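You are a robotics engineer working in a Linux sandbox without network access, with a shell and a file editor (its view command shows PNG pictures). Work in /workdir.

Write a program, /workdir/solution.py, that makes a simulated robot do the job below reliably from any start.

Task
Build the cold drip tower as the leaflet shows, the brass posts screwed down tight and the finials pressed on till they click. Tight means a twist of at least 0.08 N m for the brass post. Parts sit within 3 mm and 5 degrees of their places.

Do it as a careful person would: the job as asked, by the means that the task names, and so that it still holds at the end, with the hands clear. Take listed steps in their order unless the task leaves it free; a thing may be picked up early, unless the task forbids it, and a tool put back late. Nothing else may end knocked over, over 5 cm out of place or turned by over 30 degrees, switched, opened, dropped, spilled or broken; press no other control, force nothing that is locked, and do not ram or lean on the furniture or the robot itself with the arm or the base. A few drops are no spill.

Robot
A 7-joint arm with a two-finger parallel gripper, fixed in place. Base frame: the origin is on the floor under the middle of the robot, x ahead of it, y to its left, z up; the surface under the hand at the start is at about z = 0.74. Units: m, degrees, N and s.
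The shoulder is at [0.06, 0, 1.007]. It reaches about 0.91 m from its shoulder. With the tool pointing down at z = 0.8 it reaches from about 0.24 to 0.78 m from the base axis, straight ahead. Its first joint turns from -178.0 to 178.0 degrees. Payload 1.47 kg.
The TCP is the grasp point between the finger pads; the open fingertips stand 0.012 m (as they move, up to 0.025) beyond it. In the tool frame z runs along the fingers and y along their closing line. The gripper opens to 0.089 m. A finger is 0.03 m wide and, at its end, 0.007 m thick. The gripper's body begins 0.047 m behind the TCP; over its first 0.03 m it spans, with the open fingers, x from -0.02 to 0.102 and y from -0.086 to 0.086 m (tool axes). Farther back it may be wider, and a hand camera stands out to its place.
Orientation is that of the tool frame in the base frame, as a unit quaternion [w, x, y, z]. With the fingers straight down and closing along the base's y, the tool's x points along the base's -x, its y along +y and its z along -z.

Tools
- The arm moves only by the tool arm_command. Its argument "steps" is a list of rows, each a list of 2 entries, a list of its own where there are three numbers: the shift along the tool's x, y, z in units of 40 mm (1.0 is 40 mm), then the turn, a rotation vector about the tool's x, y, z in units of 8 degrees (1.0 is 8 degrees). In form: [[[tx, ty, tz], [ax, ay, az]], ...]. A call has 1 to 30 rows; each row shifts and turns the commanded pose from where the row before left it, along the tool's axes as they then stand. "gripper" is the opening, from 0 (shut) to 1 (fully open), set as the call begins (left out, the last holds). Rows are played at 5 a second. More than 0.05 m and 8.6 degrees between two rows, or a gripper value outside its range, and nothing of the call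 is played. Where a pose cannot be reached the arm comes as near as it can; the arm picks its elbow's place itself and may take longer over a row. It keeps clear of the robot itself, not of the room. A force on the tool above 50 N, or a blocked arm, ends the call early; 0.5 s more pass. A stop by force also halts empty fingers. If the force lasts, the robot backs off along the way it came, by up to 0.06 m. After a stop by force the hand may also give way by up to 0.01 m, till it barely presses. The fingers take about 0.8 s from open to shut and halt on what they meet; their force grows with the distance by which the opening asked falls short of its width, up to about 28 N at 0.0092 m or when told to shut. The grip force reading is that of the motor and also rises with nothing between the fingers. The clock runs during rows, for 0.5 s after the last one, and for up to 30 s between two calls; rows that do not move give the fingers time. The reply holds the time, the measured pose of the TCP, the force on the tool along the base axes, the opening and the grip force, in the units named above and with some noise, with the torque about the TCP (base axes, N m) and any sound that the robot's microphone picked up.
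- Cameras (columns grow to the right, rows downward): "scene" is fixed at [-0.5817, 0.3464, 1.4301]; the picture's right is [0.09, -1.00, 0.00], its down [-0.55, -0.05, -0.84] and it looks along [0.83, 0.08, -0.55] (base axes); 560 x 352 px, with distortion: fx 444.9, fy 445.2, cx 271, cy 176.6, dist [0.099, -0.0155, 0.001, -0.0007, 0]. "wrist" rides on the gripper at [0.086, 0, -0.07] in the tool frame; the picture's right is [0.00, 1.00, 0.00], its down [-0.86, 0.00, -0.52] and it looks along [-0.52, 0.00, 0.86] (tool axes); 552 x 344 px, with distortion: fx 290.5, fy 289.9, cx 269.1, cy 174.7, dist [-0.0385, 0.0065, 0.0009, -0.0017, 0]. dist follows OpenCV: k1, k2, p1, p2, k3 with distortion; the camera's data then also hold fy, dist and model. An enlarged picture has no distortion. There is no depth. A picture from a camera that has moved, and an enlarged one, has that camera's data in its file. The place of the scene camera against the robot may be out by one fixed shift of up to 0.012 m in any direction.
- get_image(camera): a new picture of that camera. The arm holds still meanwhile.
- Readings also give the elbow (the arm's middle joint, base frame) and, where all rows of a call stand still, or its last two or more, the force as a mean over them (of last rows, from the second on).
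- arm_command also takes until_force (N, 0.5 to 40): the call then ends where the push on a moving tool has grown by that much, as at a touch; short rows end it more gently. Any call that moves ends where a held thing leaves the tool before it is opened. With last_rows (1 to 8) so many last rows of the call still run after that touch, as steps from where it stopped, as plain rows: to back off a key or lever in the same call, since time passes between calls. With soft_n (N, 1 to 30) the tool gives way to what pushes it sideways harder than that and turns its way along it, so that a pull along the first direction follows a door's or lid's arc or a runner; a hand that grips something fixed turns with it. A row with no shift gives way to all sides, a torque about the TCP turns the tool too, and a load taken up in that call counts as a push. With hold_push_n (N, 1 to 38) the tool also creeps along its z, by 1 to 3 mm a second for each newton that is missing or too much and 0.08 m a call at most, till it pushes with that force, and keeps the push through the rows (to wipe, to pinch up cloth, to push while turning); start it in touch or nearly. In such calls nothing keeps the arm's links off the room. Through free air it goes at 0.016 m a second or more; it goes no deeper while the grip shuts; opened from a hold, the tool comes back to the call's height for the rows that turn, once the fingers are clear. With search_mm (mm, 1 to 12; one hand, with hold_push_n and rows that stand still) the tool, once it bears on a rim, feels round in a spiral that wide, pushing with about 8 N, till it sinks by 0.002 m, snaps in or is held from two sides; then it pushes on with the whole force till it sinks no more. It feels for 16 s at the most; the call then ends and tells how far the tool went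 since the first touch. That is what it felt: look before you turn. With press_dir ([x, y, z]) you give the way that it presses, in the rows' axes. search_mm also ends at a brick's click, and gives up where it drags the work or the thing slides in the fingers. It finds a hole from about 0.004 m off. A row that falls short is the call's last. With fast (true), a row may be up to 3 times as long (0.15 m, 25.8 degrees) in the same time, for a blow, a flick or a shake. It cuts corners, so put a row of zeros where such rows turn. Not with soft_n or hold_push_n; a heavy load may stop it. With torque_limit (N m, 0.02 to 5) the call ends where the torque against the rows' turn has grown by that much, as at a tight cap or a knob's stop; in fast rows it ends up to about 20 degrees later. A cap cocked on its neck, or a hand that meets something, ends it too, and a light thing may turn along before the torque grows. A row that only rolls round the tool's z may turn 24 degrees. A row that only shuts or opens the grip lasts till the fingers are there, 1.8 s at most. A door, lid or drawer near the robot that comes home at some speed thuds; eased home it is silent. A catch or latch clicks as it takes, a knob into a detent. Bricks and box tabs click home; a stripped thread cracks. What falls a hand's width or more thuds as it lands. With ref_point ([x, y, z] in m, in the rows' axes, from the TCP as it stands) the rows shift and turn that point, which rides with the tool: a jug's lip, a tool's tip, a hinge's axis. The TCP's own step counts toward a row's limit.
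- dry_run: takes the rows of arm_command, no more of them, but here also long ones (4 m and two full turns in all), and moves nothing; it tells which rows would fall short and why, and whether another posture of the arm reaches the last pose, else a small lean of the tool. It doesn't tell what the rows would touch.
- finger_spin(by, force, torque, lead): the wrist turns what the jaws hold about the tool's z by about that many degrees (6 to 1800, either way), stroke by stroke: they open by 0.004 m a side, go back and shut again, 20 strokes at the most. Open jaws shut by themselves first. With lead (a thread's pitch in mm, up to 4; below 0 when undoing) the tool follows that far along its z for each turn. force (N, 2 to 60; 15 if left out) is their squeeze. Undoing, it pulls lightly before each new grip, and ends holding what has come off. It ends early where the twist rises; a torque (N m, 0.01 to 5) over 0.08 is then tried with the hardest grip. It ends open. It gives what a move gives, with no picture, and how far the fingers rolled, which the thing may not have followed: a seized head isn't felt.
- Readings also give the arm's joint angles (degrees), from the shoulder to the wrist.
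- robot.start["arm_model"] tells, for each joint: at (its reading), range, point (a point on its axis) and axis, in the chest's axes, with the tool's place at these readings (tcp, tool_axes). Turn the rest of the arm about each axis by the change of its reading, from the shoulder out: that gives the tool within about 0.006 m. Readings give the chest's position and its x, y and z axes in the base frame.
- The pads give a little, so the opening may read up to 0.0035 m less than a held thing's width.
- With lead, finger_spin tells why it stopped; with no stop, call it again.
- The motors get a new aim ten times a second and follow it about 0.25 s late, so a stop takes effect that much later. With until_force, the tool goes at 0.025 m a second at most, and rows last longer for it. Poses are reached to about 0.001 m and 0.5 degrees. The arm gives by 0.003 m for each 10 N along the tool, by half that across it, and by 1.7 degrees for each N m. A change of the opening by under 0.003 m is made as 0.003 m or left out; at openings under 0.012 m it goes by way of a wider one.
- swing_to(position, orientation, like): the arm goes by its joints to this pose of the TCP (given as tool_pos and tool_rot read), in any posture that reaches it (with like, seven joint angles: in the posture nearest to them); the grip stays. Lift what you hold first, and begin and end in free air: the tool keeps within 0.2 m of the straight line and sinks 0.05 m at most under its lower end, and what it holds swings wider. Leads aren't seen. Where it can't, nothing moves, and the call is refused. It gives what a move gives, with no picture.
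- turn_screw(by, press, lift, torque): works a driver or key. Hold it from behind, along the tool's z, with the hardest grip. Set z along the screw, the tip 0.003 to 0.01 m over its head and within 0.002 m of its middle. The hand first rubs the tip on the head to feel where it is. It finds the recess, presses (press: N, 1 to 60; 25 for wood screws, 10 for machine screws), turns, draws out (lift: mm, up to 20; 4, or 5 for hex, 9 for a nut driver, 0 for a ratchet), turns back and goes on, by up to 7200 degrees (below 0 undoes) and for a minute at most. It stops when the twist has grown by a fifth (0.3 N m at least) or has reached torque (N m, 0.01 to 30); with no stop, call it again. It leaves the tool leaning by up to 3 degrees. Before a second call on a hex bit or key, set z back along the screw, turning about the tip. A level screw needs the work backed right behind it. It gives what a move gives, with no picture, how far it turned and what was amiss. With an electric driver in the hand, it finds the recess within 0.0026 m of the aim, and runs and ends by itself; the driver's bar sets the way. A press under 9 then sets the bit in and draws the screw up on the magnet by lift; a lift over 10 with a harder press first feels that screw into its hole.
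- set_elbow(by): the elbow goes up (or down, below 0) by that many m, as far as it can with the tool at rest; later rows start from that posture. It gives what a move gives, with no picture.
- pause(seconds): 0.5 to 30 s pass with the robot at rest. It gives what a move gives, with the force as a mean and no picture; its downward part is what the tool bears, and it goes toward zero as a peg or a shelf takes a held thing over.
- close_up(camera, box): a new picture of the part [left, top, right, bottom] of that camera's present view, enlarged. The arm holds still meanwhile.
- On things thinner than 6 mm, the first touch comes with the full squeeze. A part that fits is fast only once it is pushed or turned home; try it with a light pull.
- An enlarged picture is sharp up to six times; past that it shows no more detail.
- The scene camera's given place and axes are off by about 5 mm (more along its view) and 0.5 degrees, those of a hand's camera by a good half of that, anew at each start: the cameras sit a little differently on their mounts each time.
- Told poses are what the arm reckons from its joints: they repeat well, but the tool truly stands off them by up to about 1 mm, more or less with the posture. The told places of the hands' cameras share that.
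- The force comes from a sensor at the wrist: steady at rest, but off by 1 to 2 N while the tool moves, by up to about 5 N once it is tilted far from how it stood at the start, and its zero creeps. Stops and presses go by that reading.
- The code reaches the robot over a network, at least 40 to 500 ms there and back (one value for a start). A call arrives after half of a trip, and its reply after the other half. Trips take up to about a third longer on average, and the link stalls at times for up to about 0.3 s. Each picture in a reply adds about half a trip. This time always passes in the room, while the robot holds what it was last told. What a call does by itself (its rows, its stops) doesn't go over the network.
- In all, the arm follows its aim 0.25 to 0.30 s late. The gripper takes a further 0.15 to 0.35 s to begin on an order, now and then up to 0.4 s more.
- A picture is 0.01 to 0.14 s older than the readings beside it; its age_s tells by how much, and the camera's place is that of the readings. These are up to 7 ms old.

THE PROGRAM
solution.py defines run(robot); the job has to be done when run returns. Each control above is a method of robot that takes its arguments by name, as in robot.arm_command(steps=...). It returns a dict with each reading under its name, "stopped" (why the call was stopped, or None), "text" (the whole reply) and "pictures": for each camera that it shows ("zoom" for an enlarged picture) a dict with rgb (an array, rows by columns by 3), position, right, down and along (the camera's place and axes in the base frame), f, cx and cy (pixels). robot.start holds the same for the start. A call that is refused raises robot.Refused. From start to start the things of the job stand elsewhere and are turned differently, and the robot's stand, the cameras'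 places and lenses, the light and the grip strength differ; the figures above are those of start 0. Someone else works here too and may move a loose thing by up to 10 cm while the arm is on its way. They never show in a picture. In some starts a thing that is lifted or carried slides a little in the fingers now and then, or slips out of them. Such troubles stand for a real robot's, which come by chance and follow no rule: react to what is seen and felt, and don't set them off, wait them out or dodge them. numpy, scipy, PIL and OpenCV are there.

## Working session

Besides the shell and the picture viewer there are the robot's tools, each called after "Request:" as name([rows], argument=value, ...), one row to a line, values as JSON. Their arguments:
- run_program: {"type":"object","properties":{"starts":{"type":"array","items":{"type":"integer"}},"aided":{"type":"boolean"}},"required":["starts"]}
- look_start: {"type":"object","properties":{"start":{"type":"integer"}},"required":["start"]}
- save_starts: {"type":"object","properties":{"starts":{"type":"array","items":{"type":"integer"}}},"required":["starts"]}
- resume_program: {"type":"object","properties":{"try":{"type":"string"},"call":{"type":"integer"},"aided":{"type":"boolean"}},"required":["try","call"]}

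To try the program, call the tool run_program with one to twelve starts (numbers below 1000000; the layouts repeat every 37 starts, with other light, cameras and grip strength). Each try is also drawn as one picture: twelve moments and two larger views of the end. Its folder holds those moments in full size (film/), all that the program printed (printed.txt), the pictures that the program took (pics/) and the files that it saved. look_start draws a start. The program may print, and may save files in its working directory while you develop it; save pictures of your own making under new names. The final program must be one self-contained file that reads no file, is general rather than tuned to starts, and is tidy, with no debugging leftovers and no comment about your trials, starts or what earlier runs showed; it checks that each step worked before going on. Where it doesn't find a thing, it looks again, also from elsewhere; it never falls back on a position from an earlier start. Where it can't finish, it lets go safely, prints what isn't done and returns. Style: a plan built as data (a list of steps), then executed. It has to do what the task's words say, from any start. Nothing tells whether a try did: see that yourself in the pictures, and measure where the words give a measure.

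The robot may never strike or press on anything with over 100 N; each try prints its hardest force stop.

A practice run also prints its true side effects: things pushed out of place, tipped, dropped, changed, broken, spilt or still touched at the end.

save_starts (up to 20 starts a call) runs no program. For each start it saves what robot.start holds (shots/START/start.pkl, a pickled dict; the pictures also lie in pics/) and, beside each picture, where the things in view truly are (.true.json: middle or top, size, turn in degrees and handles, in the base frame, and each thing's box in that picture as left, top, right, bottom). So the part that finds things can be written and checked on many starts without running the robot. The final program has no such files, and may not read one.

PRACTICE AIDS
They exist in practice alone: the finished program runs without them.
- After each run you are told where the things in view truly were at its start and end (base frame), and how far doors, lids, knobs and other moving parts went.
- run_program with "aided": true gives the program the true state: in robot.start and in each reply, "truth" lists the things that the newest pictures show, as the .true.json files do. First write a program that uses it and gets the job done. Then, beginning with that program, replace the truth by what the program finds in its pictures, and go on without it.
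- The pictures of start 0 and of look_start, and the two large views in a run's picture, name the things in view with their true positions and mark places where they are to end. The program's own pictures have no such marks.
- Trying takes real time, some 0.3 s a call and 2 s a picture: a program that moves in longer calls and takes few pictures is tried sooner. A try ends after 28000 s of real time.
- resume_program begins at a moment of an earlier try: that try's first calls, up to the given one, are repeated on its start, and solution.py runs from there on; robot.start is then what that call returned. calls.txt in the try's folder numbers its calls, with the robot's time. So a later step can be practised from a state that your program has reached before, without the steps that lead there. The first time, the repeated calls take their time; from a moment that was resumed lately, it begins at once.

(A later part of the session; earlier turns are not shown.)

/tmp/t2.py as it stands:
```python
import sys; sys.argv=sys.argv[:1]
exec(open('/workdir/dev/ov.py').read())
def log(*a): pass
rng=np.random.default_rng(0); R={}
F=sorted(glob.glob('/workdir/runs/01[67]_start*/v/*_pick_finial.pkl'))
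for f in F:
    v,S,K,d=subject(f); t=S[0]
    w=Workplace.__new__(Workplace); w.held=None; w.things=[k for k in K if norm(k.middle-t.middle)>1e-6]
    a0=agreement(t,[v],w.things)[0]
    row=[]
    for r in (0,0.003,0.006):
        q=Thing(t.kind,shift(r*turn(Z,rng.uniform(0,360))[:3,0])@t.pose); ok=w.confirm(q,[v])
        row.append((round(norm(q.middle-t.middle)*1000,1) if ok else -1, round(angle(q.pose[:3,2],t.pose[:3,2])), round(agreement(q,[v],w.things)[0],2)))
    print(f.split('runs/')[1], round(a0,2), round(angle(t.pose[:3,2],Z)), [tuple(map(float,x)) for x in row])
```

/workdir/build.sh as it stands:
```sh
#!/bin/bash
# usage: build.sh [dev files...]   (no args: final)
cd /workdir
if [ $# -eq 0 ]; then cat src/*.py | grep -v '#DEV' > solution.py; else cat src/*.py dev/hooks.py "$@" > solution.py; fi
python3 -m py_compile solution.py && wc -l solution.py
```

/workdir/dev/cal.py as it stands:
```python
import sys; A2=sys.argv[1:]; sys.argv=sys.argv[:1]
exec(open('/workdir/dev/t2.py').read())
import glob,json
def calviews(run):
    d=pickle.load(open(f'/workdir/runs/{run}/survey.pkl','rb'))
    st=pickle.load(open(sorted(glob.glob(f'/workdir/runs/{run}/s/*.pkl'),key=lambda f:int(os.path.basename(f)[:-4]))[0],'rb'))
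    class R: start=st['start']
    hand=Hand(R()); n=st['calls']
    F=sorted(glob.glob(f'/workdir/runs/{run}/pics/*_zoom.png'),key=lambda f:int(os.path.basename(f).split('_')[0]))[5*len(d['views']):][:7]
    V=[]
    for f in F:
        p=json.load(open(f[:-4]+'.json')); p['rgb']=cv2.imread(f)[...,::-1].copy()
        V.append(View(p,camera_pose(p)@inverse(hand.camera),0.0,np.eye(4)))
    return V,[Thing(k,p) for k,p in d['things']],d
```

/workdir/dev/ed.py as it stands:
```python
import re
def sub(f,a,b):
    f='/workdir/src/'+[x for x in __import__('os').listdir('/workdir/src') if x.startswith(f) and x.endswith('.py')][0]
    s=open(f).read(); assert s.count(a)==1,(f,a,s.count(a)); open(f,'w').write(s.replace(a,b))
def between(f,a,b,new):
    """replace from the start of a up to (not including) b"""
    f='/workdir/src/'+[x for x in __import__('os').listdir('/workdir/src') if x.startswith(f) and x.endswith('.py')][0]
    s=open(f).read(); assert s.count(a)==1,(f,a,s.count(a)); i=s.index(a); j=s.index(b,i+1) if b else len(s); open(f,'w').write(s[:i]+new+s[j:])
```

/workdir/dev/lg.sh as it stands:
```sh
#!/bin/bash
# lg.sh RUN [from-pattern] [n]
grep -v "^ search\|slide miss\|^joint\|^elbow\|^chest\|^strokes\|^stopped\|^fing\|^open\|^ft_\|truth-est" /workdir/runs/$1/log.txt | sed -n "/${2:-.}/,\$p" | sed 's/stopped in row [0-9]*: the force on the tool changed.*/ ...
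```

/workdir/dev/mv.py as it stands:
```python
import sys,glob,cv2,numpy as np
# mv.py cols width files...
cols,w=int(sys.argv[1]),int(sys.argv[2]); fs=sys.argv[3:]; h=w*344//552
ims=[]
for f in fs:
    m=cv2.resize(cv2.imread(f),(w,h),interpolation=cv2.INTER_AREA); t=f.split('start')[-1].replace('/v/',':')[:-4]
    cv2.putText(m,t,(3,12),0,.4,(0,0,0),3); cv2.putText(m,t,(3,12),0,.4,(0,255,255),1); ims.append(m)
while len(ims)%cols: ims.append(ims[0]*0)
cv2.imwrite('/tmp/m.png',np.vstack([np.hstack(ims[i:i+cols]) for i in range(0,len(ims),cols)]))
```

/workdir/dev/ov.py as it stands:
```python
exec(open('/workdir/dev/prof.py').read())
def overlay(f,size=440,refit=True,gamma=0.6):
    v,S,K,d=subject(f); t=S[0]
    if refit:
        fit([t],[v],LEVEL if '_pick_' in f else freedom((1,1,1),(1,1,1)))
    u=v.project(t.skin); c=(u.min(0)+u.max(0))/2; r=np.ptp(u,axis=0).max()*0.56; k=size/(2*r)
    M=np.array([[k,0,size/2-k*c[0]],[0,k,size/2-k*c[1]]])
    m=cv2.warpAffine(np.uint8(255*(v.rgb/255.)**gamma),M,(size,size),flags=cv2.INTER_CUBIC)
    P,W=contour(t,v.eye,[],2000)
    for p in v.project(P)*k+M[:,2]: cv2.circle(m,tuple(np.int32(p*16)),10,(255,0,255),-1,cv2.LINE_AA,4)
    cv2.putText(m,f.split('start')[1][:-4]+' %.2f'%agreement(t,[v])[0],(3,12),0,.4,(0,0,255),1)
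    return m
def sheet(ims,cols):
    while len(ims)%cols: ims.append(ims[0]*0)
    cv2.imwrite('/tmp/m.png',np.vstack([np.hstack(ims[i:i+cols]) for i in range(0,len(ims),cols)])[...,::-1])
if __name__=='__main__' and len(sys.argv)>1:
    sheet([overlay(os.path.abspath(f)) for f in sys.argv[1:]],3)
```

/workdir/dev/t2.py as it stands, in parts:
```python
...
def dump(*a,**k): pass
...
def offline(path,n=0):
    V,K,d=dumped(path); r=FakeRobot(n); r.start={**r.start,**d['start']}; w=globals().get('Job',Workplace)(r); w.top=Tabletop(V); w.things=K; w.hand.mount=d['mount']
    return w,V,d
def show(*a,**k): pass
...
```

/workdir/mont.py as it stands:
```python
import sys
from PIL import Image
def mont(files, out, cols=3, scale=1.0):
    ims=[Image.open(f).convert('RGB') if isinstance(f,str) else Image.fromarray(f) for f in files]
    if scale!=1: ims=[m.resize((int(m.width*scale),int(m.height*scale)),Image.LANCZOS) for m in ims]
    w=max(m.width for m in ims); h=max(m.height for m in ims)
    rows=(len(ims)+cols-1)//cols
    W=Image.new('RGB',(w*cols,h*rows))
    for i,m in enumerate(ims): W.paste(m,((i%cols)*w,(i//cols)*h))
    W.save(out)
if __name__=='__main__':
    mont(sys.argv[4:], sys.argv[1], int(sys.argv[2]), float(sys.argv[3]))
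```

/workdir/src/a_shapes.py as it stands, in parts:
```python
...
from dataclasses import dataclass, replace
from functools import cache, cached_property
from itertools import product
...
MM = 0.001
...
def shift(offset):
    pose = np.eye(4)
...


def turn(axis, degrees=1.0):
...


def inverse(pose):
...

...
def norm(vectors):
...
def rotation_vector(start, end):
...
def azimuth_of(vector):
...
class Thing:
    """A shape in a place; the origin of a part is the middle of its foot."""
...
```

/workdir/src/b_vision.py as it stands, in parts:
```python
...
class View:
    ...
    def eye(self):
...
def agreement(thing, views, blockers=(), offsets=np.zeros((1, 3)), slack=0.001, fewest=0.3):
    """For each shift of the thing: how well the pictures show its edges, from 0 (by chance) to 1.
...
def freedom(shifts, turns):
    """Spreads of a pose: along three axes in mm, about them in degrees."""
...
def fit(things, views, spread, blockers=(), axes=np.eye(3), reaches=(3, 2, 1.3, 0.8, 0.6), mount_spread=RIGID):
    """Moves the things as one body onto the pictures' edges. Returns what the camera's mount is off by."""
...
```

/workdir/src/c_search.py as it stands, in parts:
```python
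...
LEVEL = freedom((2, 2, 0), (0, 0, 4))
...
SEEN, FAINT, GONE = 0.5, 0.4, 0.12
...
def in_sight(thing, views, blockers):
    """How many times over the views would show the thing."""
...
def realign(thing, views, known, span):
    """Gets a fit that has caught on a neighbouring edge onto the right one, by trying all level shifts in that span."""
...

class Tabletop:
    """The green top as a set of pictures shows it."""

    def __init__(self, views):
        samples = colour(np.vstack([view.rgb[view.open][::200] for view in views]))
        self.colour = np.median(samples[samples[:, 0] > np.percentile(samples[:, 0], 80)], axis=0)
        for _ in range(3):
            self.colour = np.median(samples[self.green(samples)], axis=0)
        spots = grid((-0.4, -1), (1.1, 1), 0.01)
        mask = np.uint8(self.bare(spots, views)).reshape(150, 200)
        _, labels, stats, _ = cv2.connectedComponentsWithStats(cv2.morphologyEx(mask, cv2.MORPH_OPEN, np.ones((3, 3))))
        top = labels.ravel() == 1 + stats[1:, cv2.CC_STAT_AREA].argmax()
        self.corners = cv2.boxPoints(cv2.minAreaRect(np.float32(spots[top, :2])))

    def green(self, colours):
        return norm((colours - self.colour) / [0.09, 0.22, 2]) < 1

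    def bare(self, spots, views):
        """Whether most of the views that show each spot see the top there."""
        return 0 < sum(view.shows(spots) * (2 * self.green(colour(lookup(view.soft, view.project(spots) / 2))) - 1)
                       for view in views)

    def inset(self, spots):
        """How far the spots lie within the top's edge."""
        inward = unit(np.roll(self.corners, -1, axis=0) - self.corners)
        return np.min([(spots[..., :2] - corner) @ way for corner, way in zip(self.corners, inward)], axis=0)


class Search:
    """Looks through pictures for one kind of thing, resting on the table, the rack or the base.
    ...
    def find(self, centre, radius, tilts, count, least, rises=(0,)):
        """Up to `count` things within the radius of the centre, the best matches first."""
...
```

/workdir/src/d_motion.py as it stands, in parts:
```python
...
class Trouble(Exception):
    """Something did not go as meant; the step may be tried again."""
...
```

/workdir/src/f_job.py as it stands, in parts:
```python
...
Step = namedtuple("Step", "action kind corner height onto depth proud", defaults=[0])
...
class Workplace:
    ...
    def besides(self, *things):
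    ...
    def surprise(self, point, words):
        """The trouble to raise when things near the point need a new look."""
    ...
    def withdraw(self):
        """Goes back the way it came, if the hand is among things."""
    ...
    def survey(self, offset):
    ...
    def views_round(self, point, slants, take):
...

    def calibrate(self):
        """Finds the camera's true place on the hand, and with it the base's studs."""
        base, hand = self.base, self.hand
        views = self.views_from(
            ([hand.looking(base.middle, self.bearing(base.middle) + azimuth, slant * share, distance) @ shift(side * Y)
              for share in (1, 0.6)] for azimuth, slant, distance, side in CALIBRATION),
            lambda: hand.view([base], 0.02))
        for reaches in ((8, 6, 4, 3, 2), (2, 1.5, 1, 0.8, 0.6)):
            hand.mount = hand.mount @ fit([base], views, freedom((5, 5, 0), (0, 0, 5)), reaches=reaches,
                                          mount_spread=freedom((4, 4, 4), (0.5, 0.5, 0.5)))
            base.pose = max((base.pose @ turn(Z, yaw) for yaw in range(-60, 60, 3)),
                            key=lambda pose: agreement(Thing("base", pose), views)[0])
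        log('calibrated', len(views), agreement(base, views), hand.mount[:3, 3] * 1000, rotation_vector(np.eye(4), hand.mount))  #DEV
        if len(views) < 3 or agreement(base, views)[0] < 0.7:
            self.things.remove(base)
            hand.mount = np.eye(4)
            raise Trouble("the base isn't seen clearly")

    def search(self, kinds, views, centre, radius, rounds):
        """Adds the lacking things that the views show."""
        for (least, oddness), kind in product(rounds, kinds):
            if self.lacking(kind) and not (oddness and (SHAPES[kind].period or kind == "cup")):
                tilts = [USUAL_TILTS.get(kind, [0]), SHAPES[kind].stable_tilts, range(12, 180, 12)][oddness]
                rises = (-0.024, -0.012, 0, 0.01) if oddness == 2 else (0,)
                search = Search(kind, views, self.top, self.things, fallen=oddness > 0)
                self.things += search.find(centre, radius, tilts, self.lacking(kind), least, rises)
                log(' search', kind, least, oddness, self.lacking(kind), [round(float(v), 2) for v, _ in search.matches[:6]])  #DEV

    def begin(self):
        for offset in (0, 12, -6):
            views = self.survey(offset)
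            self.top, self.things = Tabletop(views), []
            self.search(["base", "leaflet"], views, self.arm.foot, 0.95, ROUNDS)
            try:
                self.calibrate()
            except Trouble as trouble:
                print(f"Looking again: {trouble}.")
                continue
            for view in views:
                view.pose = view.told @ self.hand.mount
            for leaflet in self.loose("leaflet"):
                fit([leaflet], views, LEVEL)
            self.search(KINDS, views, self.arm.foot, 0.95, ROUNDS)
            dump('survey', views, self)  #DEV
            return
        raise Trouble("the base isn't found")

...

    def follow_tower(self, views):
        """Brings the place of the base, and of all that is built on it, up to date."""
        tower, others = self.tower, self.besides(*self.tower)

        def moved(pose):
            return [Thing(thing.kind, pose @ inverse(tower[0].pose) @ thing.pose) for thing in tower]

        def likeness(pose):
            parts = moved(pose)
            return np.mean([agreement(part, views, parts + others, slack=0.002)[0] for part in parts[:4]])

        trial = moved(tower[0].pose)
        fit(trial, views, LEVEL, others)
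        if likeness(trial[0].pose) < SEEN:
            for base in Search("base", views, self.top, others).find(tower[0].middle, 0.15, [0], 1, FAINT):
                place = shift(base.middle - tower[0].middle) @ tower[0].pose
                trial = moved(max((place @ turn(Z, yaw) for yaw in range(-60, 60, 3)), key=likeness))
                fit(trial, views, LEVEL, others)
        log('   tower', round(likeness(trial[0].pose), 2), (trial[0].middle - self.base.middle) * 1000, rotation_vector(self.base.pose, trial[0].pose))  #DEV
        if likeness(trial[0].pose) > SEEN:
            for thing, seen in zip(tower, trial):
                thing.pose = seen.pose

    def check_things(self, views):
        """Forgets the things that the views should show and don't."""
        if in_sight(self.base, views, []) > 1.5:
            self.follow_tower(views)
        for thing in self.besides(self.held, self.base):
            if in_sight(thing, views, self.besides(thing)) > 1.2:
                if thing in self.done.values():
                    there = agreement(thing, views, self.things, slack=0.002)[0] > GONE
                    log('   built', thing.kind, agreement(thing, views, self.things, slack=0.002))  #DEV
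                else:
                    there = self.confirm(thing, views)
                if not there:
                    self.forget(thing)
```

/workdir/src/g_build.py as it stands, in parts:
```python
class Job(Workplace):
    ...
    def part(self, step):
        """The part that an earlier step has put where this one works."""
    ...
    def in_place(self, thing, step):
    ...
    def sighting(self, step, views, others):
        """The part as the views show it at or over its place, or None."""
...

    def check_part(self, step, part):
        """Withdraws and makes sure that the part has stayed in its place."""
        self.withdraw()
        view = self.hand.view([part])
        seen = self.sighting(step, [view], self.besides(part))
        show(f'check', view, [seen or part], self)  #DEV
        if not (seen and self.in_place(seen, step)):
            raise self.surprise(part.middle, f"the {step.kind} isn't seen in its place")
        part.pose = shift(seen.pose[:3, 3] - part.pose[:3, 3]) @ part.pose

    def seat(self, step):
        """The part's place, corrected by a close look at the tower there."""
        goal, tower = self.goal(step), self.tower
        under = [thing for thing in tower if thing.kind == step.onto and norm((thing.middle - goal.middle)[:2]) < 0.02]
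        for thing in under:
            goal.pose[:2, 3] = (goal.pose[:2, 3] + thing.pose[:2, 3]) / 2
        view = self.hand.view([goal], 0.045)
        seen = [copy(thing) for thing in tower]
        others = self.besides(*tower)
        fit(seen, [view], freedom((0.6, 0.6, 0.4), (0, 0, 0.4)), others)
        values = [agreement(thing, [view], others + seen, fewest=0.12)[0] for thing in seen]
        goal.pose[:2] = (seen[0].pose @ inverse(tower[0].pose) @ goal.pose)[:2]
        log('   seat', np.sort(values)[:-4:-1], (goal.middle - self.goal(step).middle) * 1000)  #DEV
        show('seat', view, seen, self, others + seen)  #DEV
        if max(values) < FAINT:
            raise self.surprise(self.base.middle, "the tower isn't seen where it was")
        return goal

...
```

```bash
cd /workdir && python3 - <<'E'
exec(open('dev/ed.py').read())
sub('c','''class Tabletop:''','''Calibration = namedtuple("Calibration", "value base mount")


def calibration(base, views, mount):
    """The base's pose and the camera's mount, fitted to the views together from these first guesses."""
    base = copy(base)
    for view in views:
        view.pose = view.told @ mount
    for reaches in ((8, 6, 4, 3, 2), (3, 2, 1.5, 1.5, 1), (1.5, 1, 0.8, 0.6)):
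        mount = mount @ fit([base], views, freedom((5, 5, 0), (0, 0, 5)), reaches=reaches,
                            mount_spread=freedom((4, 4, 8), (0.5, 0.5, 0.5)))
        base.pose = max((base.pose @ turn(Z, yaw) for yaw in range(-60, 60, 3)),
                        key=lambda pose: agreement(Thing("base", pose), views)[0])
    return Calibration(agreement(base, views)[0], base, mount)


def best_calibration(base, views):
    """The base's rim has several edges side by side, so the fit starts from many depths, then anew from the best."""
    tries = [calibration(base, views, shift(depth * MM * Z)) for depth in range(-15, 16, 6)]
    for offset in (0 * X, X, -X, Y, -Y, Z, -Z, 0 * X):
        best = max(tries, key=lambda one: one.value)
        tries.append(calibration(best.base, views, best.mount @ shift(0.003 * offset)))
    return max(tries, key=lambda one: one.value)


class Tabletop:''')
between('f','        for reaches in ((8, 6, 4, 3, 2), (2, 1.5, 1, 0.8, 0.6)):','    def search(self','''        best = best_calibration(base, views)
        log('calibrated', len(views), round(best.value, 3), best.mount[:3, 3] * 1000, rotation_vector(np.eye(4), best.mount))  #DEV
        dump('cal', views, self)  #DEV
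        if len(views) < 3 or best.value < enough:
            raise Trouble("the base isn't seen clearly")
        base.pose, hand.mount = best.base.pose, best.mount

''')
sub('f','def calibrate(self):','def calibrate(self, enough):')
sub('f','''        for offset in (0, 12, -6):
            views = self.survey(offset)''','''        for offset, enough in ((0, 0.9), (12, 0.85), (-6, 0.7)):
            views = self.survey(offset)''')
sub('f','self.calibrate()','self.calibrate(enough)')
E
cat > /tmp/c2.py <<'E'
exec(open('/workdir/dev/cal.py').read())
rng=np.random.default_rng(int(A2[0]))
for run in A2[1:]:
    V,K,d=calviews(run); b0=[t for t in K if t.kind=='base'][0]; t0=time.time()
    ref=best_calibration(b0,V); print(run,round(ref.value,3),(ref.mount[:3,3]*1000).round(1),rotation_vector(np.eye(4),ref.mount).round(2),(ref.base.middle*1000).round(1),round(azimuth_of(ref.base.pose[:3,0])%120,1),round(time.time()-t0),flush=True)
    true=[v.told@ref.mount for v in V]
    for k in range(2):
        M=shift(rng.normal(0,1,3)*[.0035,.0035,.009])@turn(rng.normal(0,0.4,3))
        for v,T in zip(V,true): v.told=T@inverse(M)
        b=Thing('base',shift(rng.normal(0,.004,3)*(X+Y))@ref.base.pose@turn(Z,rng.uniform(0,120)))
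        c=best_calibration(b,V); E_=inverse(M)@c.mount
        print('     ',(M[:3,3]*1000).round(0),round(c.value,3),'err',(E_[:3,3]*1000).round(1),norm(c.base.middle-ref.base.middle).round(4),round((azimuth_of(c.base.pose[:3,0])-azimuth_of(ref.base.pose[:3,0])+60)%120-60,1),flush=True)
E
(python3 /tmp/c2.py 1 023_start39 023_start47 > /tmp/o1 2>&1 & python3 /tmp/c2.py 2 023_start40 020_start5 > /tmp/o2 2>&1; wait); cat /tmp/o1 /tmp/o2
```

```text
023_start39 0.942 [-0.1  0.1  9.4] [0.28 0.32 0.36] [459.8 -90.  758.6] 0.1 75
      [1. 3. 3.] 0.942 err [-0. -0. -0.] 0.0 -0.0
      [ 0.  2. -7.] 0.942 err [0. 0. 0.] 0.0 -0.0
023_start47 0.953 [-0.6 -0.3  8.4] [-0.11 -0.09 -0.  ] [459.6 261.7 758.6] 45.0 82
      [ 0. -1. 12.] 0.954 err [-0.1  0.  -0. ] 0.0 -0.0
      [ -0.   7. -10.] 0.953 err [-0.1 -0.1 -0.1] 0.0 0.0
023_start40 0.95 [-3.6  1.7  9.3] [ 0.05 -0.23  0.16] [459.4 261.7 758.6] 45.0 76
      [ 1. -2. -4.] 0.951 err [-0.  -0.1  0. ] 0.0 -0.0
      [ 3. -1. -3.] 0.95 err [-0. -0. -0.] 0.0 0.0
020_start5 0.952 [-0.5  1.7 -4.3] [0.04 0.29 0.06] [459.7 -39.9 758.6] 0.1 83
      [3. 1. 3.] 0.952 err [ 0. -0. -0.] 0.0 0.0
      [ 3.  0. 10.] 0.952 err [-0.  0. -0.] 0.0 -0.0
```

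```bash
cd /workdir && python3 - <<'E'
exec(open('dev/ed.py').read())
between('g','    def check_part(self, step, part):','    def seat(self','''    def check_part(self, step, part):
        """Withdraws and makes sure that the part has stayed in its place; in doubt, by looks from all round."""
        self.withdraw()
        close_view, others = partial(self.hand.view, [part]), self.besides(part)
        seen = self.sighting(step, [view := close_view()], others)
        show(f'check', view, [seen or part], self)  #DEV
        if seen and not self.in_place(seen, step):
            seen = self.sighting(step, self.views_round(part.middle, (50, 35, 20), close_view), others)
        if not (seen and self.in_place(seen, step)):
            raise self.surprise(part.middle, f"the {step.kind} isn't seen in its place")
        part.pose = shift(seen.pose[:3, 3] - part.pose[:3, 3]) @ part.pose

'''.replace("        seen = self.sighting(step, [view := close_view()], others)\n","        views = [close_view()]\n        seen = self.sighting(step, views, others)\n").replace("show(f'check', view,","show(f'check', views[0],"))
sub('a','from functools import cache, cached_property','from functools import cache, cached_property, partial')
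E
cat > /tmp/f1.py <<'E'
import sys; A2=sys.argv[1:]; sys.argv=sys.argv[:1]
exec(open('/workdir/dev/t2.py').read())
import glob
def log(*a): pass
rng=np.random.default_rng(0)
for f in A2:
    w,V,d=offline(os.path.abspath(f),0); w.done={Step(*s):w.things[i] for s,i in d['done']}
    if in_sight(w.base,V,[])<1.5: continue
    true=w.base.pose.copy(); keep=[t.pose.copy() for t in w.tower]; out=[]; t0=time.time()
    for r,a in ((0.004,2),(0.015,5),(0.05,15),(0.1,30)):
        M=shift(true[:3,3]+r*turn(Z,rng.uniform(0,360))[:3,0])@turn(Z,a)@shift(-true[:3,3])
        for t,p in zip(w.tower,keep): t.pose=M@p
        w.follow_tower(V); out.append((round(float(norm(w.base.pose[:3,3]-true[:3,3]))*1000,1),round(float(rotation_vector(true,w.base.pose)[2]),1)))
    print(f[5:],len(w.tower),len(V),out,round(time.time()-t0),flush=True)
E
(python3 /tmp/f1.py runs/022_start50/again*.pkl runs/020_start9/again*.pkl runs/023_start48/again*.pkl > /tmp/o1 2>&1 & python3 /tmp/f1.py runs/020_start5/again{429,582}.pkl runs/016_start{1,8}/again*.pkl runs/017_start17/again*.pkl > /tmp/o2 2>&1; wait); cat /tmp/o1 /tmp/o2
```

```text
022_start50/again190.pkl 1 3 [(3.0, 3.2), (15.0, 5.0), (50.0, 15.0), (100.0, 30.0)] 2
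022_start50/again218.pkl 1 3 [(2.7, 1.8), (0.5, -0.1), (0.5, -0.1), (0.5, -0.1)] 9
020_start9/again261.pkl 4 3 [(3.0, 2.7), (0.0, -0.0), (0.0, -0.0), (0.0, -0.0)] 13
020_start9/again543.pkl 15 3 [(2.8, 2.0), (0.0, -0.0), (0.0, -0.0), (0.0, -0.0)] 21
023_start48/again497.pkl 15 3 [(3.0, 2.5), (0.1, -0.4), (0.2, 0.2), (0.1, 0.1)] 15
023_start48/again560.pkl 16 3 [(4.0, 2.0), (15.0, 5.0), (50.0, 15.0), (100.0, 30.0)] 11
020_start5/again429.pkl 13 3 [(3.3, 1.8), (0.1, -0.2), (0.2, 0.1), (0.2, 0.1)] 19
020_start5/again582.pkl 15 3 [(3.1, 2.2), (0.2, -0.2), (0.2, -0.0), (0.1, 0.0)] 21
016_start1/again256.pkl 4 3 [(2.8, 1.9), (0.2, 0.0), (0.2, 0.0), (0.2, 0.0)] 12
016_start8/again287.pkl 6 3 [(3.4, 2.5), (0.0, -0.1), (0.0, 0.0), (0.0, 0.0)] 12
017_start17/again341.pkl 9 3 [(3.6, 1.6), (0.2, 0.1), (0.3, 0.3), (0.2, 0.3)] 13
```

```bash
cd /workdir && python3 - <<'E'
exec(open('dev/ed.py').read())
between('f','    def follow_tower(self, views):','    def check_things','''    def follow_tower(self, views):
        """Brings the place of the base, and of all that is built on it, up to date if it has clearly changed."""
        tower, others, base = self.tower, self.besides(*self.tower), copy(self.base)

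        def moved(pose):
            return [Thing(thing.kind, pose @ inverse(tower[0].pose) @ thing.pose) for thing in tower]

        def likeness(pose):
            parts = moved(pose)
            return np.mean([agreement(part, views, parts + others)[0] for part in parts[:4]])

        realign(base, views, others + tower[1:], 0.012)
        if agreement(base, views, others + tower[1:])[0] < 0.6:
            base, *_ = *Search("base", views, self.top, others).find(base.middle, 0.15, [0], 1, FAINT), base
        place = shift(base.middle - tower[0].middle) @ tower[0].pose
        trial = moved(max((place @ turn(Z, yaw) for yaw in range(-60, 60, 2)), key=likeness))
        fit(trial, views, LEVEL, others)
        log('   tower', round(likeness(tower[0].pose), 2), round(likeness(trial[0].pose), 2), (trial[0].middle - self.base.middle) * 1000, rotation_vector(self.base.pose, trial[0].pose))  #DEV
        if likeness(trial[0].pose) > max(SEEN, likeness(tower[0].pose) + 0.08):
            for thing, seen in zip(tower, trial):
                thing.pose = seen.pose

''')
sub('f','''            base, *_ = *Search("base", views, self.top, others).find(base.middle, 0.15, [0], 1, FAINT), base
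''','''            found = Search("base", views, self.top, others).find(base.middle, 0.15, [0], 1, FAINT)
            base = found[0] if found else base
''')
s=open('/tmp/f1.py').read().replace("((0.004,2),","((0,0),(0.002,1),(0.004,2),").replace(",(0.1,30))",")").replace("def log(*a): pass","L=[]\ndef log(*a): L.append(a)").replace("out,round","out,[float(x) for x in L[-5][1:3]],round"); open('/tmp/f1.py','w').write(s)
E
(python3 /tmp/f1.py runs/022_start50/again*.pkl runs/020_start9/again*.pkl runs/023_start48/again*.pkl > /tmp/o1 2>&1 & python3 /tmp/f1.py runs/020_start5/again{429,582}.pkl runs/016_start{1,8}/again*.pkl runs/017_start17/again*.pkl > /tmp/o2 2>&1; wait); cat /tmp/o1 /tmp/o2
```

```text
022_start50/again190.pkl 1 3 [(0.0, 0.0), (1.4, -0.0), (1.5, -0.0), (1.6, 0.0), (50.0, 15.0)] [0.92, 0.95] 6
022_start50/again218.pkl 1 3 [(0.0, 0.0), (2.0, 1.0), (0.8, -0.1), (0.6, -0.4), (0.5, -0.1)] [0.95, 0.96] 10
020_start9/again261.pkl 4 3 [(0.0, 0.0), (0.0, 0.0), (0.0, -0.0), (1.8, 0.3), (0.0, 0.0)] [0.88, 0.87] 16
020_start9/again543.pkl 15 3 [(0.0, 0.0), (2.0, 1.0), (0.6, -0.1), (1.1, -0.6), (0.0, 0.0)] [0.85, 0.85] 21
023_start48/again497.pkl 15 3 [(0.0, 0.0), (0.2, -0.4), (4.0, 2.0), (0.5, 0.1), (0.2, -0.4)] [0.67, 0.67] 16
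023_start48/again560.pkl 16 3 [(0.0, 0.0), (2.0, 1.0), (0.3, -0.2), (0.4, -0.3), (50.0, 15.0)] [0.67, 0.67] 21
020_start5/again429.pkl 13 3 [(0.0, 0.0), (0.4, -0.4), (0.1, -0.0), (2.7, 0.8), (0.4, -0.2)] [0.87, 0.87] 21
020_start5/again582.pkl 15 3 [(0.0, 0.0), (2.0, 1.0), (0.1, 0.0), (1.8, -1.0), (0.0, -0.1)] [0.81, 0.81] 24
016_start1/again256.pkl 4 3 [(0.0, 0.0), (0.2, 0.1), (0.1, 0.0), (0.7, 0.7), (0.2, 0.1)] [0.86, 0.86] 14
016_start8/again287.pkl 6 3 [(0.0, 0.0), (2.0, 1.0), (1.9, -4.0), (2.7, -3.0), (0.0, -0.1)] [0.78, 0.8] 15
017_start17/again341.pkl 9 3 [(0.0, 0.0), (2.0, 1.0), (1.6, -0.7), (2.0, -1.3), (0.3, 0.1)] [0.85, 0.85] 15
```

```bash
cd /workdir && python3 - <<'E'
exec(open('dev/ed.py').read())
sub('f','''        realign(base, views, others + tower[1:], 0.012)
''','''        for span in (0.012, 0.004):
            realign(base, views, others + tower[1:], span)
''')
sub('f',"likeness(tower[0].pose) + 0.08)","likeness(tower[0].pose) + 0.05)")
E
(python3 /tmp/f1.py runs/023_start48/again497.pkl runs/020_start5/again429.pkl > /tmp/o1 2>&1 & python3 /tmp/f1.py runs/016_start8/again*.pkl runs/017_start17/again341.pkl > /tmp/o2 2>&1; wait); cat /tmp/o1 /tmp/o2; ./build.sh dev/none.py; rm -rf runs/01[3-5]_*/pics runs/01[3-5]_*/film
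```

```text
023_start48/again497.pkl 15 3 [(0.0, 0.0), (2.0, 1.0), (0.1, 0.1), (0.1, -0.4), (0.1, -0.4)] [0.67, 0.67] 17
020_start5/again429.pkl 13 3 [(0.0, 0.0), (0.2, -0.1), (0.1, -0.0), (0.2, -0.2), (0.1, -0.2)] [0.87, 0.87] 22
016_start8/again287.pkl 6 3 [(0.0, 0.0), (0.1, -0.1), (0.1, -0.8), (0.1, -0.1), (0.0, -0.1)] [0.78, 0.8] 14
017_start17/again341.pkl 9 3 [(0.0, 0.0), (0.2, 0.1), (0.2, 0.3), (0.2, 0.1), (0.2, 0.1)] [0.85, 0.85] 15
1950 solution.py
```

Request:
run_program(starts=[47,39,40,43,44,45], aided=true)

```text
start 47: the program ran to its end; ended at 1667 s after 696 calls; force stops 0; side effects: none; picture: runs/024_start47/film.png
truly, at the start (base frame, m): black post middle [0.248, 0.608, 0.816], turned -45.0 degrees; black post middle [0.298, 0.558, 0.816], turned -45.0 degrees; black post middle [0.347, 0.508, 0.816], turned -45.0 degrees; walnut yoke middle [0.596, 0.135, 0.746], turned -35.0 degrees; maple yoke middle [0.864, 0.135, 0.746], turned -146.0 degrees; amber flask middle [0.777, -0.027, 0.776], turned -142.0 degrees; brew cylinder middle [0.661, -0.005, 0.774], turned 66.0 degrees; steel sieve middle [0.646, -0.135, 0.761], turned 81.0 degrees; china spreader middle [0.419, 0.083, 0.748], turned -81.0 degrees; drip valve middle [0.538, 0.394, 0.764], turned -111.0 degrees; brass post middle [0.202, 0.562, 0.807], turned -45.0 degrees; brass finial middle [0.335, 0.64, 0.75], turned 64.0 degrees; brass post middle [0.252, 0.512, 0.807], turned -45.0 degrees; brass finial middle [0.305, 0.685, 0.75], turned -119.0 degrees; brass post middle [0.301, 0.463, 0.807], turned -45.0 degrees; brass finial middle [0.369, 0.185, 0.75], turned -151.0 degrees
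truly, at the end (base frame, m): black post middle [0.4, 0.278, 0.928], turned -78.0 degrees; black post middle [0.476, 0.202, 0.928], turned -83.0 degrees; black post middle [0.504, 0.306, 0.928], turned -68.0 degrees; walnut yoke middle [0.445, 0.266, 0.858], turned 75.0 degrees; maple yoke middle [0.464, 0.247, 0.975], turned -165.0 degrees; amber flask middle [0.461, 0.261, 0.8], turned 12.0 degrees; brew cylinder middle [0.46, 0.263, 0.884], turned 101.0 degrees; steel sieve middle [0.461, 0.262, 0.906], turned 125.0 degrees; china spreader middle [0.46, 0.262, 0.928], turned -57.0 degrees; drip valve middle [0.46, 0.262, 0.976], turned 171.0 degrees; water cylinder middle [0.459, 0.262, 1.024], turned -140.0 degrees; walnut lid middle [0.459, 0.262, 1.066], turned -161.0 degrees; brass post middle [0.476, 0.202, 0.82], turned -94.0 degrees; brass finial middle [0.476, 0.202, 0.996], turned -20.0 degrees; brass post middle [0.504, 0.306, 0.82], turned -75.0 degrees; brass finial middle [0.4, 0.278, 0.996], turned 121.0 degrees
Trying to put the maple yoke: the tower isn't seen where it was.
Trying to put the maple yoke: the tower isn't seen where it was.
Trying to put the finial at corner 1: the finial slipped out of the fingers.
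Trying to put the finial at corner 2: the finial needs another hold.
The tower is built.

start 39: the program ran to its end; ended at 1416 s after 660 calls; force stops 0; side effects: none; picture: runs/024_start39/film.png
truly, at the start (base frame, m): black post middle [0.626, 0.236, 0.816], turned -101.0 degrees; black post middle [0.613, 0.167, 0.816], turned -101.0 degrees; black post middle [0.6, 0.098, 0.816], turned -101.0 degrees; walnut yoke middle [0.471, -0.322, 0.746], turned -91.0 degrees; maple yoke middle [0.642, -0.516, 0.746], turned -172.0 degrees; amber flask middle [0.625, -0.108, 0.776], turned 83.0 degrees; brew cylinder middle [0.607, -0.19, 0.774], turned -103.0 degrees; steel sieve middle [0.357, -0.302, 0.761], turned 102.0 degrees; china spreader middle [0.336, -0.433, 0.748], turned 72.0 degrees; drip valve middle [0.308, -0.155, 0.764], turned 55.0 degrees; water cylinder middle [0.369, 0.307, 0.774], turned -130.0 degrees; walnut lid middle [0.651, 0.375, 0.754], turned 78.0 degrees; brass post middle [0.562, 0.248, 0.807], turned -101.0 degrees; brass finial middle [0.584, 0.039, 0.75], turned 123.0 degrees; brass post middle [0.549, 0.179, 0.807], turned -101.0 degrees; brass finial middle [0.411, 0.121, 0.75], turned 120.0 degrees
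truly, at the end (base frame, m): black post middle [0.429, -0.037, 0.928], turned -132.0 degrees; black post middle [0.522, -0.09, 0.928], turned -131.0 degrees; black post middle [0.429, -0.144, 0.928], turned -129.0 degrees; walnut yoke middle [0.476, -0.09, 0.858], turned -90.0 degrees; maple yoke middle [0.453, -0.077, 0.975], turned 30.0 degrees; amber flask middle [0.459, -0.09, 0.8], turned 82.0 degrees; brew cylinder middle [0.461, -0.09, 0.884], turned -92.0 degrees; steel sieve middle [0.461, -0.091, 0.906], turned 139.0 degrees; china spreader middle [0.46, -0.091, 0.928], turned 114.0 degrees; drip valve middle [0.461, -0.09, 0.976], turned 81.0 degrees; water cylinder middle [0.461, -0.09, 1.024], turned 174.0 degrees; brass post middle [0.429, -0.037, 0.82], turned -136.0 degrees; brass finial middle [0.429, -0.144, 0.996], turned -74.0 degrees; brass post middle [0.429, -0.144, 0.82], turned -135.0 degrees; brass finial middle [0.522, -0.09, 0.996], turned -115.0 degrees; brass post middle [0.522, -0.09, 0.82], turned -115.0 degrees
Trying to put the flask: the fingers didn't close on the flask as meant.
Trying to put the maple yoke: the tower isn't seen where it was.
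Trying to put the maple yoke: the tower isn't seen where it was.
The tower is built.

start 40: the program ran to its end; ended at 1246 s after 556 calls; force stops 0; side effects: none; picture: runs/024_start40/film.png
truly, at the start (base frame, m): black post middle [0.272, 0.617, 0.816], turned -41.0 degrees; black post middle [0.325, 0.571, 0.816], turned -41.0 degrees; black post middle [0.377, 0.525, 0.816], turned -41.0 degrees; walnut yoke middle [0.669, 0.153, 0.746], turned 143.0 degrees; maple yoke middle [0.799, -0.021, 0.746], turned -170.0 degrees; amber flask middle [0.626, 0.316, 0.776], turned -100.0 degrees; brew cylinder middle [0.516, 0.114, 0.774], turned -110.0 degrees; steel sieve middle [0.6, -0.068, 0.761], turned 60.0 degrees; china spreader middle [0.305, 0.192, 0.748], turned 142.0 degrees; drip valve middle [0.494, 0.475, 0.764], turned 79.0 degrees; water cylinder middle [0.358, 0.362, 0.774], turned 103.0 degrees; walnut lid middle [0.109, 0.628, 0.754], turned -8.0 degrees; brass post middle [0.229, 0.569, 0.807], turned -41.0 degrees; brass finial middle [0.426, 0.581, 0.75], turned 134.0 degrees; brass post middle [0.282, 0.522, 0.807], turned -41.0 degrees; brass finial middle [0.104, 0.446, 0.75], turned -152.0 degrees
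truly, at the end (base frame, m): black post middle [0.504, 0.306, 0.928], turned -76.0 degrees; black post middle [0.4, 0.278, 0.928], turned -67.0 degrees; black post middle [0.476, 0.202, 0.928], turned -78.0 degrees; walnut yoke middle [0.464, 0.247, 0.858], turned -165.0 degrees; maple yoke middle [0.464, 0.247, 0.975], turned -165.0 degrees; amber flask middle [0.459, 0.261, 0.8], turned -82.0 degrees; brew cylinder middle [0.46, 0.262, 0.884], turned -75.0 degrees; steel sieve middle [0.459, 0.262, 0.906], turned 105.0 degrees; china spreader middle [0.458, 0.261, 0.928], turned 109.0 degrees; drip valve middle [0.46, 0.262, 0.976], turned 54.0 degrees; water cylinder middle [0.46, 0.262, 1.024], turned 24.0 degrees; walnut lid middle [0.459, 0.262, 1.066], turned -61.0 degrees; brass post middle [0.476, 0.202, 0.82], turned -80.0 degrees; brass finial middle [0.476, 0.202, 0.996], turned -29.0 degrees; brass post middle [0.4, 0.278, 0.82], turned -68.0 degrees; brass finial middle [0.4, 0.278, 0.996], turned 149.0 degrees
The tower is built.

start 43: the program ran to its end; ended at 2008 s after 882 calls; force stops 0; side effects: none; picture: runs/024_start43/film.png
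truly, at the start (base frame, m): black post middle [0.57, 0.28, 0.816], turned -90.0 degrees; black post middle [0.57, 0.21, 0.816], turned -90.0 degrees; black post middle [0.57, 0.14, 0.816], turned -90.0 degrees; walnut yoke middle [0.567, -0.281, 0.746], turned 148.0 degrees; maple yoke middle [0.463, -0.492, 0.746], turned 64.0 degrees; amber flask middle [0.328, -0.277, 0.776], turned -162.0 degrees; brew cylinder middle [0.291, -0.009, 0.774], turned 82.0 degrees; steel sieve middle [0.31, -0.188, 0.761], turned 104.0 degrees; china spreader middle [0.428, -0.264, 0.748], turned 16.0 degrees; drip valve middle [0.363, 0.187, 0.764], turned 83.0 degrees; water cylinder middle [0.318, 0.277, 0.774], turned 171.0 degrees; walnut lid middle [0.592, 0.385, 0.754], turned 97.0 degrees; brass post middle [0.505, 0.28, 0.807], turned -90.0 degrees; brass finial middle [0.576, 0.07, 0.75], turned -89.0 degrees; brass post middle [0.505, 0.21, 0.807], turned -90.0 degrees; brass finial middle [0.657, 0.223, 0.75], turned 89.0 degrees
truly, at the end (base frame, m): black post middle [0.429, -0.143, 0.928], turned -126.0 degrees; walnut yoke middle [0.452, -0.102, 0.858], turned 150.0 degrees; amber flask middle [0.46, -0.09, 0.8], turned -115.0 degrees; brew cylinder middle [0.461, -0.089, 0.884], turned 51.0 degrees; drip valve middle [0.385, 0.371, 0.763], turned -48.0 degrees; water cylinder middle [0.295, -0.408, 0.774], turned 58.0 degrees; brass post middle [0.429, -0.143, 0.82], turned -134.0 degrees; brass finial middle [0.429, -0.036, 0.996], turned 82.0 degrees; brass post middle [0.429, -0.036, 0.82], turned -110.0 degrees; tower base middle [0.46, -0.09, 0.758], turned -90.0 degrees
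Trying to put the finial at corner 3: the finial didn't go home.
Trying to put the finial at corner 3: the finial didn't go home.
Trying to put the valve: there was no room to take the valve to its place.
Trying to put the valve: there was no room to take the valve to its place.
Trying to put the valve: there was no room to take the valve to its place.
Trying to put the valve: there was no room to take the valve to its place.
Trying to put the valve: there was no room to take the valve to its place.
Trying to put the valve: there was no room to take the valve to its place.
Trying to put the valve: there was no room to take the valve to its place.
Trying to put the valve: there was no room to take the valve to its place.
Trying to put the valve: there was no room to take the valve to its place.
Trying to put the valve: there was no room to take the valve to its place.
Not done: put the valve; put the water cylinder; put the lid.

start 44: the program ran to its end; ended at 1407 s after 633 calls; force stops 0; side effects: none; picture: runs/024_start44/film.png
truly, at the start (base frame, m): black post middle [0.511, 0.239, 0.816], turned -87.0 degrees; black post middle [0.515, 0.169, 0.816], turned -87.0 degrees; black post middle [0.518, 0.1, 0.816], turned -87.0 degrees; walnut yoke middle [0.526, -0.332, 0.746], turned -70.0 degrees; maple yoke middle [0.526, -0.623, 0.746], turned 142.0 degrees; amber flask middle [0.258, -0.515, 0.776], turned 46.0 degrees; brew cylinder middle [0.351, -0.379, 0.774], turned 17.0 degrees; steel sieve middle [0.389, -0.458, 0.761], turned -94.0 degrees; china spreader middle [0.557, -0.479, 0.748], turned 163.0 degrees; drip valve middle [0.248, -0.236, 0.764], turned 109.0 degrees; water cylinder middle [0.283, 0.197,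 0.774], turned -20.0 degrees; walnut lid middle [0.253, -0.083, 0.754], turned 146.0 degrees; brass post middle [0.446, 0.236, 0.807], turned -87.0 degrees; brass finial middle [0.565, 0.165, 0.75], turned 159.0 degrees; brass post middle [0.45, 0.167, 0.807], turned -87.0 degrees; brass finial middle [0.299, 0.307, 0.75], turned 95.0 degrees
truly, at the end (base frame, m): black post middle [0.472, -0.139, 0.928], turned -142.0 degrees; black post middle [0.379, -0.086, 0.928], turned -126.0 degrees; black post middle [0.379, -0.193, 0.928], turned -127.0 degrees; walnut yoke middle [0.426, -0.14, 0.858], turned -90.0 degrees; maple yoke middle [0.426, -0.139, 0.975], turned -89.0 degrees; amber flask middle [0.409, -0.14, 0.8], turned 115.0 degrees; brew cylinder middle [0.411, -0.14, 0.884], turned 53.0 degrees; steel sieve middle [0.411, -0.139, 0.906], turned -62.0 degrees; china spreader middle [0.41, -0.139, 0.928], turned -177.0 degrees; drip valve middle [0.411, -0.139, 0.976], turned 126.0 degrees; water cylinder middle [0.41, -0.139, 1.024], turned -93.0 degrees; walnut lid middle [0.41, -0.139, 1.066], turned 137.0 degrees; brass post middle [0.379, -0.086, 0.82], turned -133.0 degrees; brass finial middle [0.472, -0.139, 0.996], turned -49.0 degrees; brass post middle [0.472, -0.139, 0.82], turned -118.0 degrees; brass finial middle [0.379, -0.193, 0.996], turned -126.0 degrees
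Trying to put the flask: the fingers didn't close on the flask as meant.
Trying to put the black post at corner 3: the black post slid through the fingers.
The tower is built.

start 45: the program ran to its end; ended at 2001 s after 784 calls; force stops 0; side effects: none; picture: runs/024_start45/film.png
truly, at the start (base frame, m): black post middle [0.477, 0.457, 0.816], turned -89.0 degrees; black post middle [0.478, 0.387, 0.816], turned -89.0 degrees; black post middle [0.48, 0.317, 0.816], turned -89.0 degrees; walnut yoke middle [0.486, -0.182, 0.746], turned -79.0 degrees; maple yoke middle [0.614, -0.4, 0.746], turned -117.0 degrees; amber flask middle [0.261, -0.079, 0.776], turned -105.0 degrees; brew cylinder middle [0.435, -0.317, 0.774], turned -8.0 degrees; steel sieve middle [0.259, -0.33, 0.761], turned 63.0 degrees; china spreader middle [0.306, -0.175, 0.748], turned 113.0 degrees; drip valve middle [0.454, 0.206, 0.764], turned -171.0 degrees; water cylinder middle [0.254, 0.019, 0.774], turned -164.0 degrees; walnut lid middle [0.37, 0.211, 0.754], turned 130.0 degrees; brass post middle [0.412, 0.456, 0.807], turned -89.0 degrees; brass finial middle [0.508, 0.241, 0.75], turned 112.0 degrees; brass post middle [0.413, 0.386, 0.807], turned -89.0 degrees; brass finial middle [0.591, 0.452, 0.75], turned 59.0 degrees
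truly, at the end (base frame, m): black post middle [0.472, 0.06, 0.928], turned -128.0 degrees; black post middle [0.379, 0.006, 0.928], turned -127.0 degrees; black post middle [0.379, 0.114, 0.928], turned -109.0 degrees; walnut yoke middle [0.427, 0.06, 0.858], turned -90.0 degrees; maple yoke middle [0.402, 0.074, 0.975], turned 30.0 degrees; amber flask middle [0.411, 0.06, 0.8], turned -83.0 degrees; brew cylinder middle [0.411, 0.06, 0.884], turned 41.0 degrees; steel sieve middle [0.41, 0.06, 0.906], turned 132.0 degrees; china spreader middle [0.41, 0.06, 0.928], turned 157.0 degrees; water cylinder middle [0.245, -0.486, 0.774], turned -175.0 degrees; walnut lid middle [0.325, -0.386, 0.754], turned 17.0 degrees; brass post middle [0.472, 0.06, 0.82], turned -127.0 degrees; brass finial middle [0.379, 0.114, 0.996], turned 104.0 degrees; brass finial middle [0.472, 0.06, 0.996], turned -35.0 degrees; brass finial middle [0.379, 0.006, 0.996], turned -49.0 degrees
Trying to put the maple yoke: the maple yoke slipped out of the fingers.
Trying to put the finial at corner 2: the finial slipped out of the fingers.
Trying to put the valve: there was no room to take the valve to its place.
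Trying to put the valve: there was no room to take the valve to its place.
Trying to put the valve: there was no room to take the valve to its place.
Trying to put the valve: the water cylinder isn't seen where it was.
Trying to put the valve: there was no room to take the valve to its place.
Trying to put the valve: there was no room to take the valve to its place.
Trying to put the valve: there was no room to take the valve to its place.
Trying to put the valve: there was no room to take the valve to its place.
Trying to put the valve: there was no room to take the valve to its place.
Trying to put the valve: there was no room to take the valve to its place.
Not done: put the valve; put the water cylinder; put the lid.
```

```bash
cd /workdir; for r in 43 45; do echo "== $r"; dev/lg.sh 024_start$r "STEP put the valve" 400 | grep -v "built\|confirm [^v]\|tower\|carry\|gripped" | sed 's/TROUBLE there was no room.*/NOROOM/; s/STEP put the valve/STEP/' | cut -c1-100 | head -22; done; python3 dev/mv.py 2 640 runs/024_start43/film/*11*.png runs/024_start45/film/*11*.png 2>&1 | tail -1; ls runs/024_start43/film runs/024_start43/again* runs/024_start45/again* | tr '\n' ' ' | cut -c1-900
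```

```text
== 43
STEP t 1272.4 real 1696 calls 564
 pushed clear valve [-12.53 -15.59 0. ] short 0 tilt 15
NOROOM
STEP t 1317.9 real 1765 calls 571
 sighting valve 0.11 [-0.12 0.77 13.44] 0.1
 pushed clear valve [ -8.14 189.83 0. ] short -1 tilt 15
NOROOM
STEP t 1505.1 real 2084 calls 715
 pushed clear valve [-10.13 17.25 0. ] short 0 tilt 15
NOROOM
STEP t 1573.6 real 2165 calls 745
 in hand 0.76 [ 0.14 -0.17 -0.25] [ 0.1 -0.4 -0. ]
NOROOM
STEP t 1664.2 real 2275 calls 785
 in hand 0.76 [ 0.16 0.08 -0.08] [0. 0. 0.]
NOROOM
STEP t 1722.9 real 2348 calls 802
 in hand 0.77 [0.11 0.37 0.14] [ 0. 0.1 -0. ]
NOROOM
STEP t 1782.5 real 2423 calls 820
 in hand 0.77 [-0.03 0.31 0.16] [ 0.4 -0. 0. ]
NOROOM
== 45
STEP t 1296.3 real 1680 calls 565
 pushed clear valve [29.17 -7. 0. ] short 0 tilt 15
NOROOM
STEP t 1344.8 real 1760 calls 573
 pushed clear valve [18.1 8.5 0. ] short 1 tilt 30
NOROOM
STEP t 1418.1 real 1903 calls 603
 in hand 0.87 [ 0.02 -0.11 -0.17] [ 0. -0. -0.]
NOROOM
STEP t 1513.7 real 2058 calls 642
TROUBLE the water cylinder isn't seen where it was
STEP t 1558.8 real 2164 calls 650
 in hand 0.67 [-0.1 0.18 -0.05] [ 0.1 -0.3 -0.1]
NOROOM
STEP t 1662.9 real 2318 calls 696
 in hand 0.77 [-0.11 0.44 0.31] [-0. -0.4 -0. ]
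NOROOM
STEP t 1724.9 real 2433 calls 712
 in hand 0.76 [-0.15 -0.3 0.08] [-0.1 -0.3 0. ]
NOROOM
STEP t 1795.3 real 2560 calls 731
 in hand 0.73 [ 0.1 -0.16 -0.18] [ 0. 0.3 -0. ]
runs/024_start43/again526.pkl runs/024_start43/again596.pkl runs/024_start43/again705.pkl runs/024_start43/again737.pkl runs/024_start43/again767.pkl runs/024_start45/again417.pkl runs/024_start45/again503.pkl runs/024_start45/again595.pkl runs/024_start45/again626.pkl runs/024_start45/again678.pkl  runs/024_start43/film: 00_0s.png 01_41s.png 02_73s.png 03_123s.png 04_206s.png 05_426s.png 06_662s.png 07_907s.png 08_1245s.png 09_1477s.png 10_1754s.png 11_2008s.png 
```

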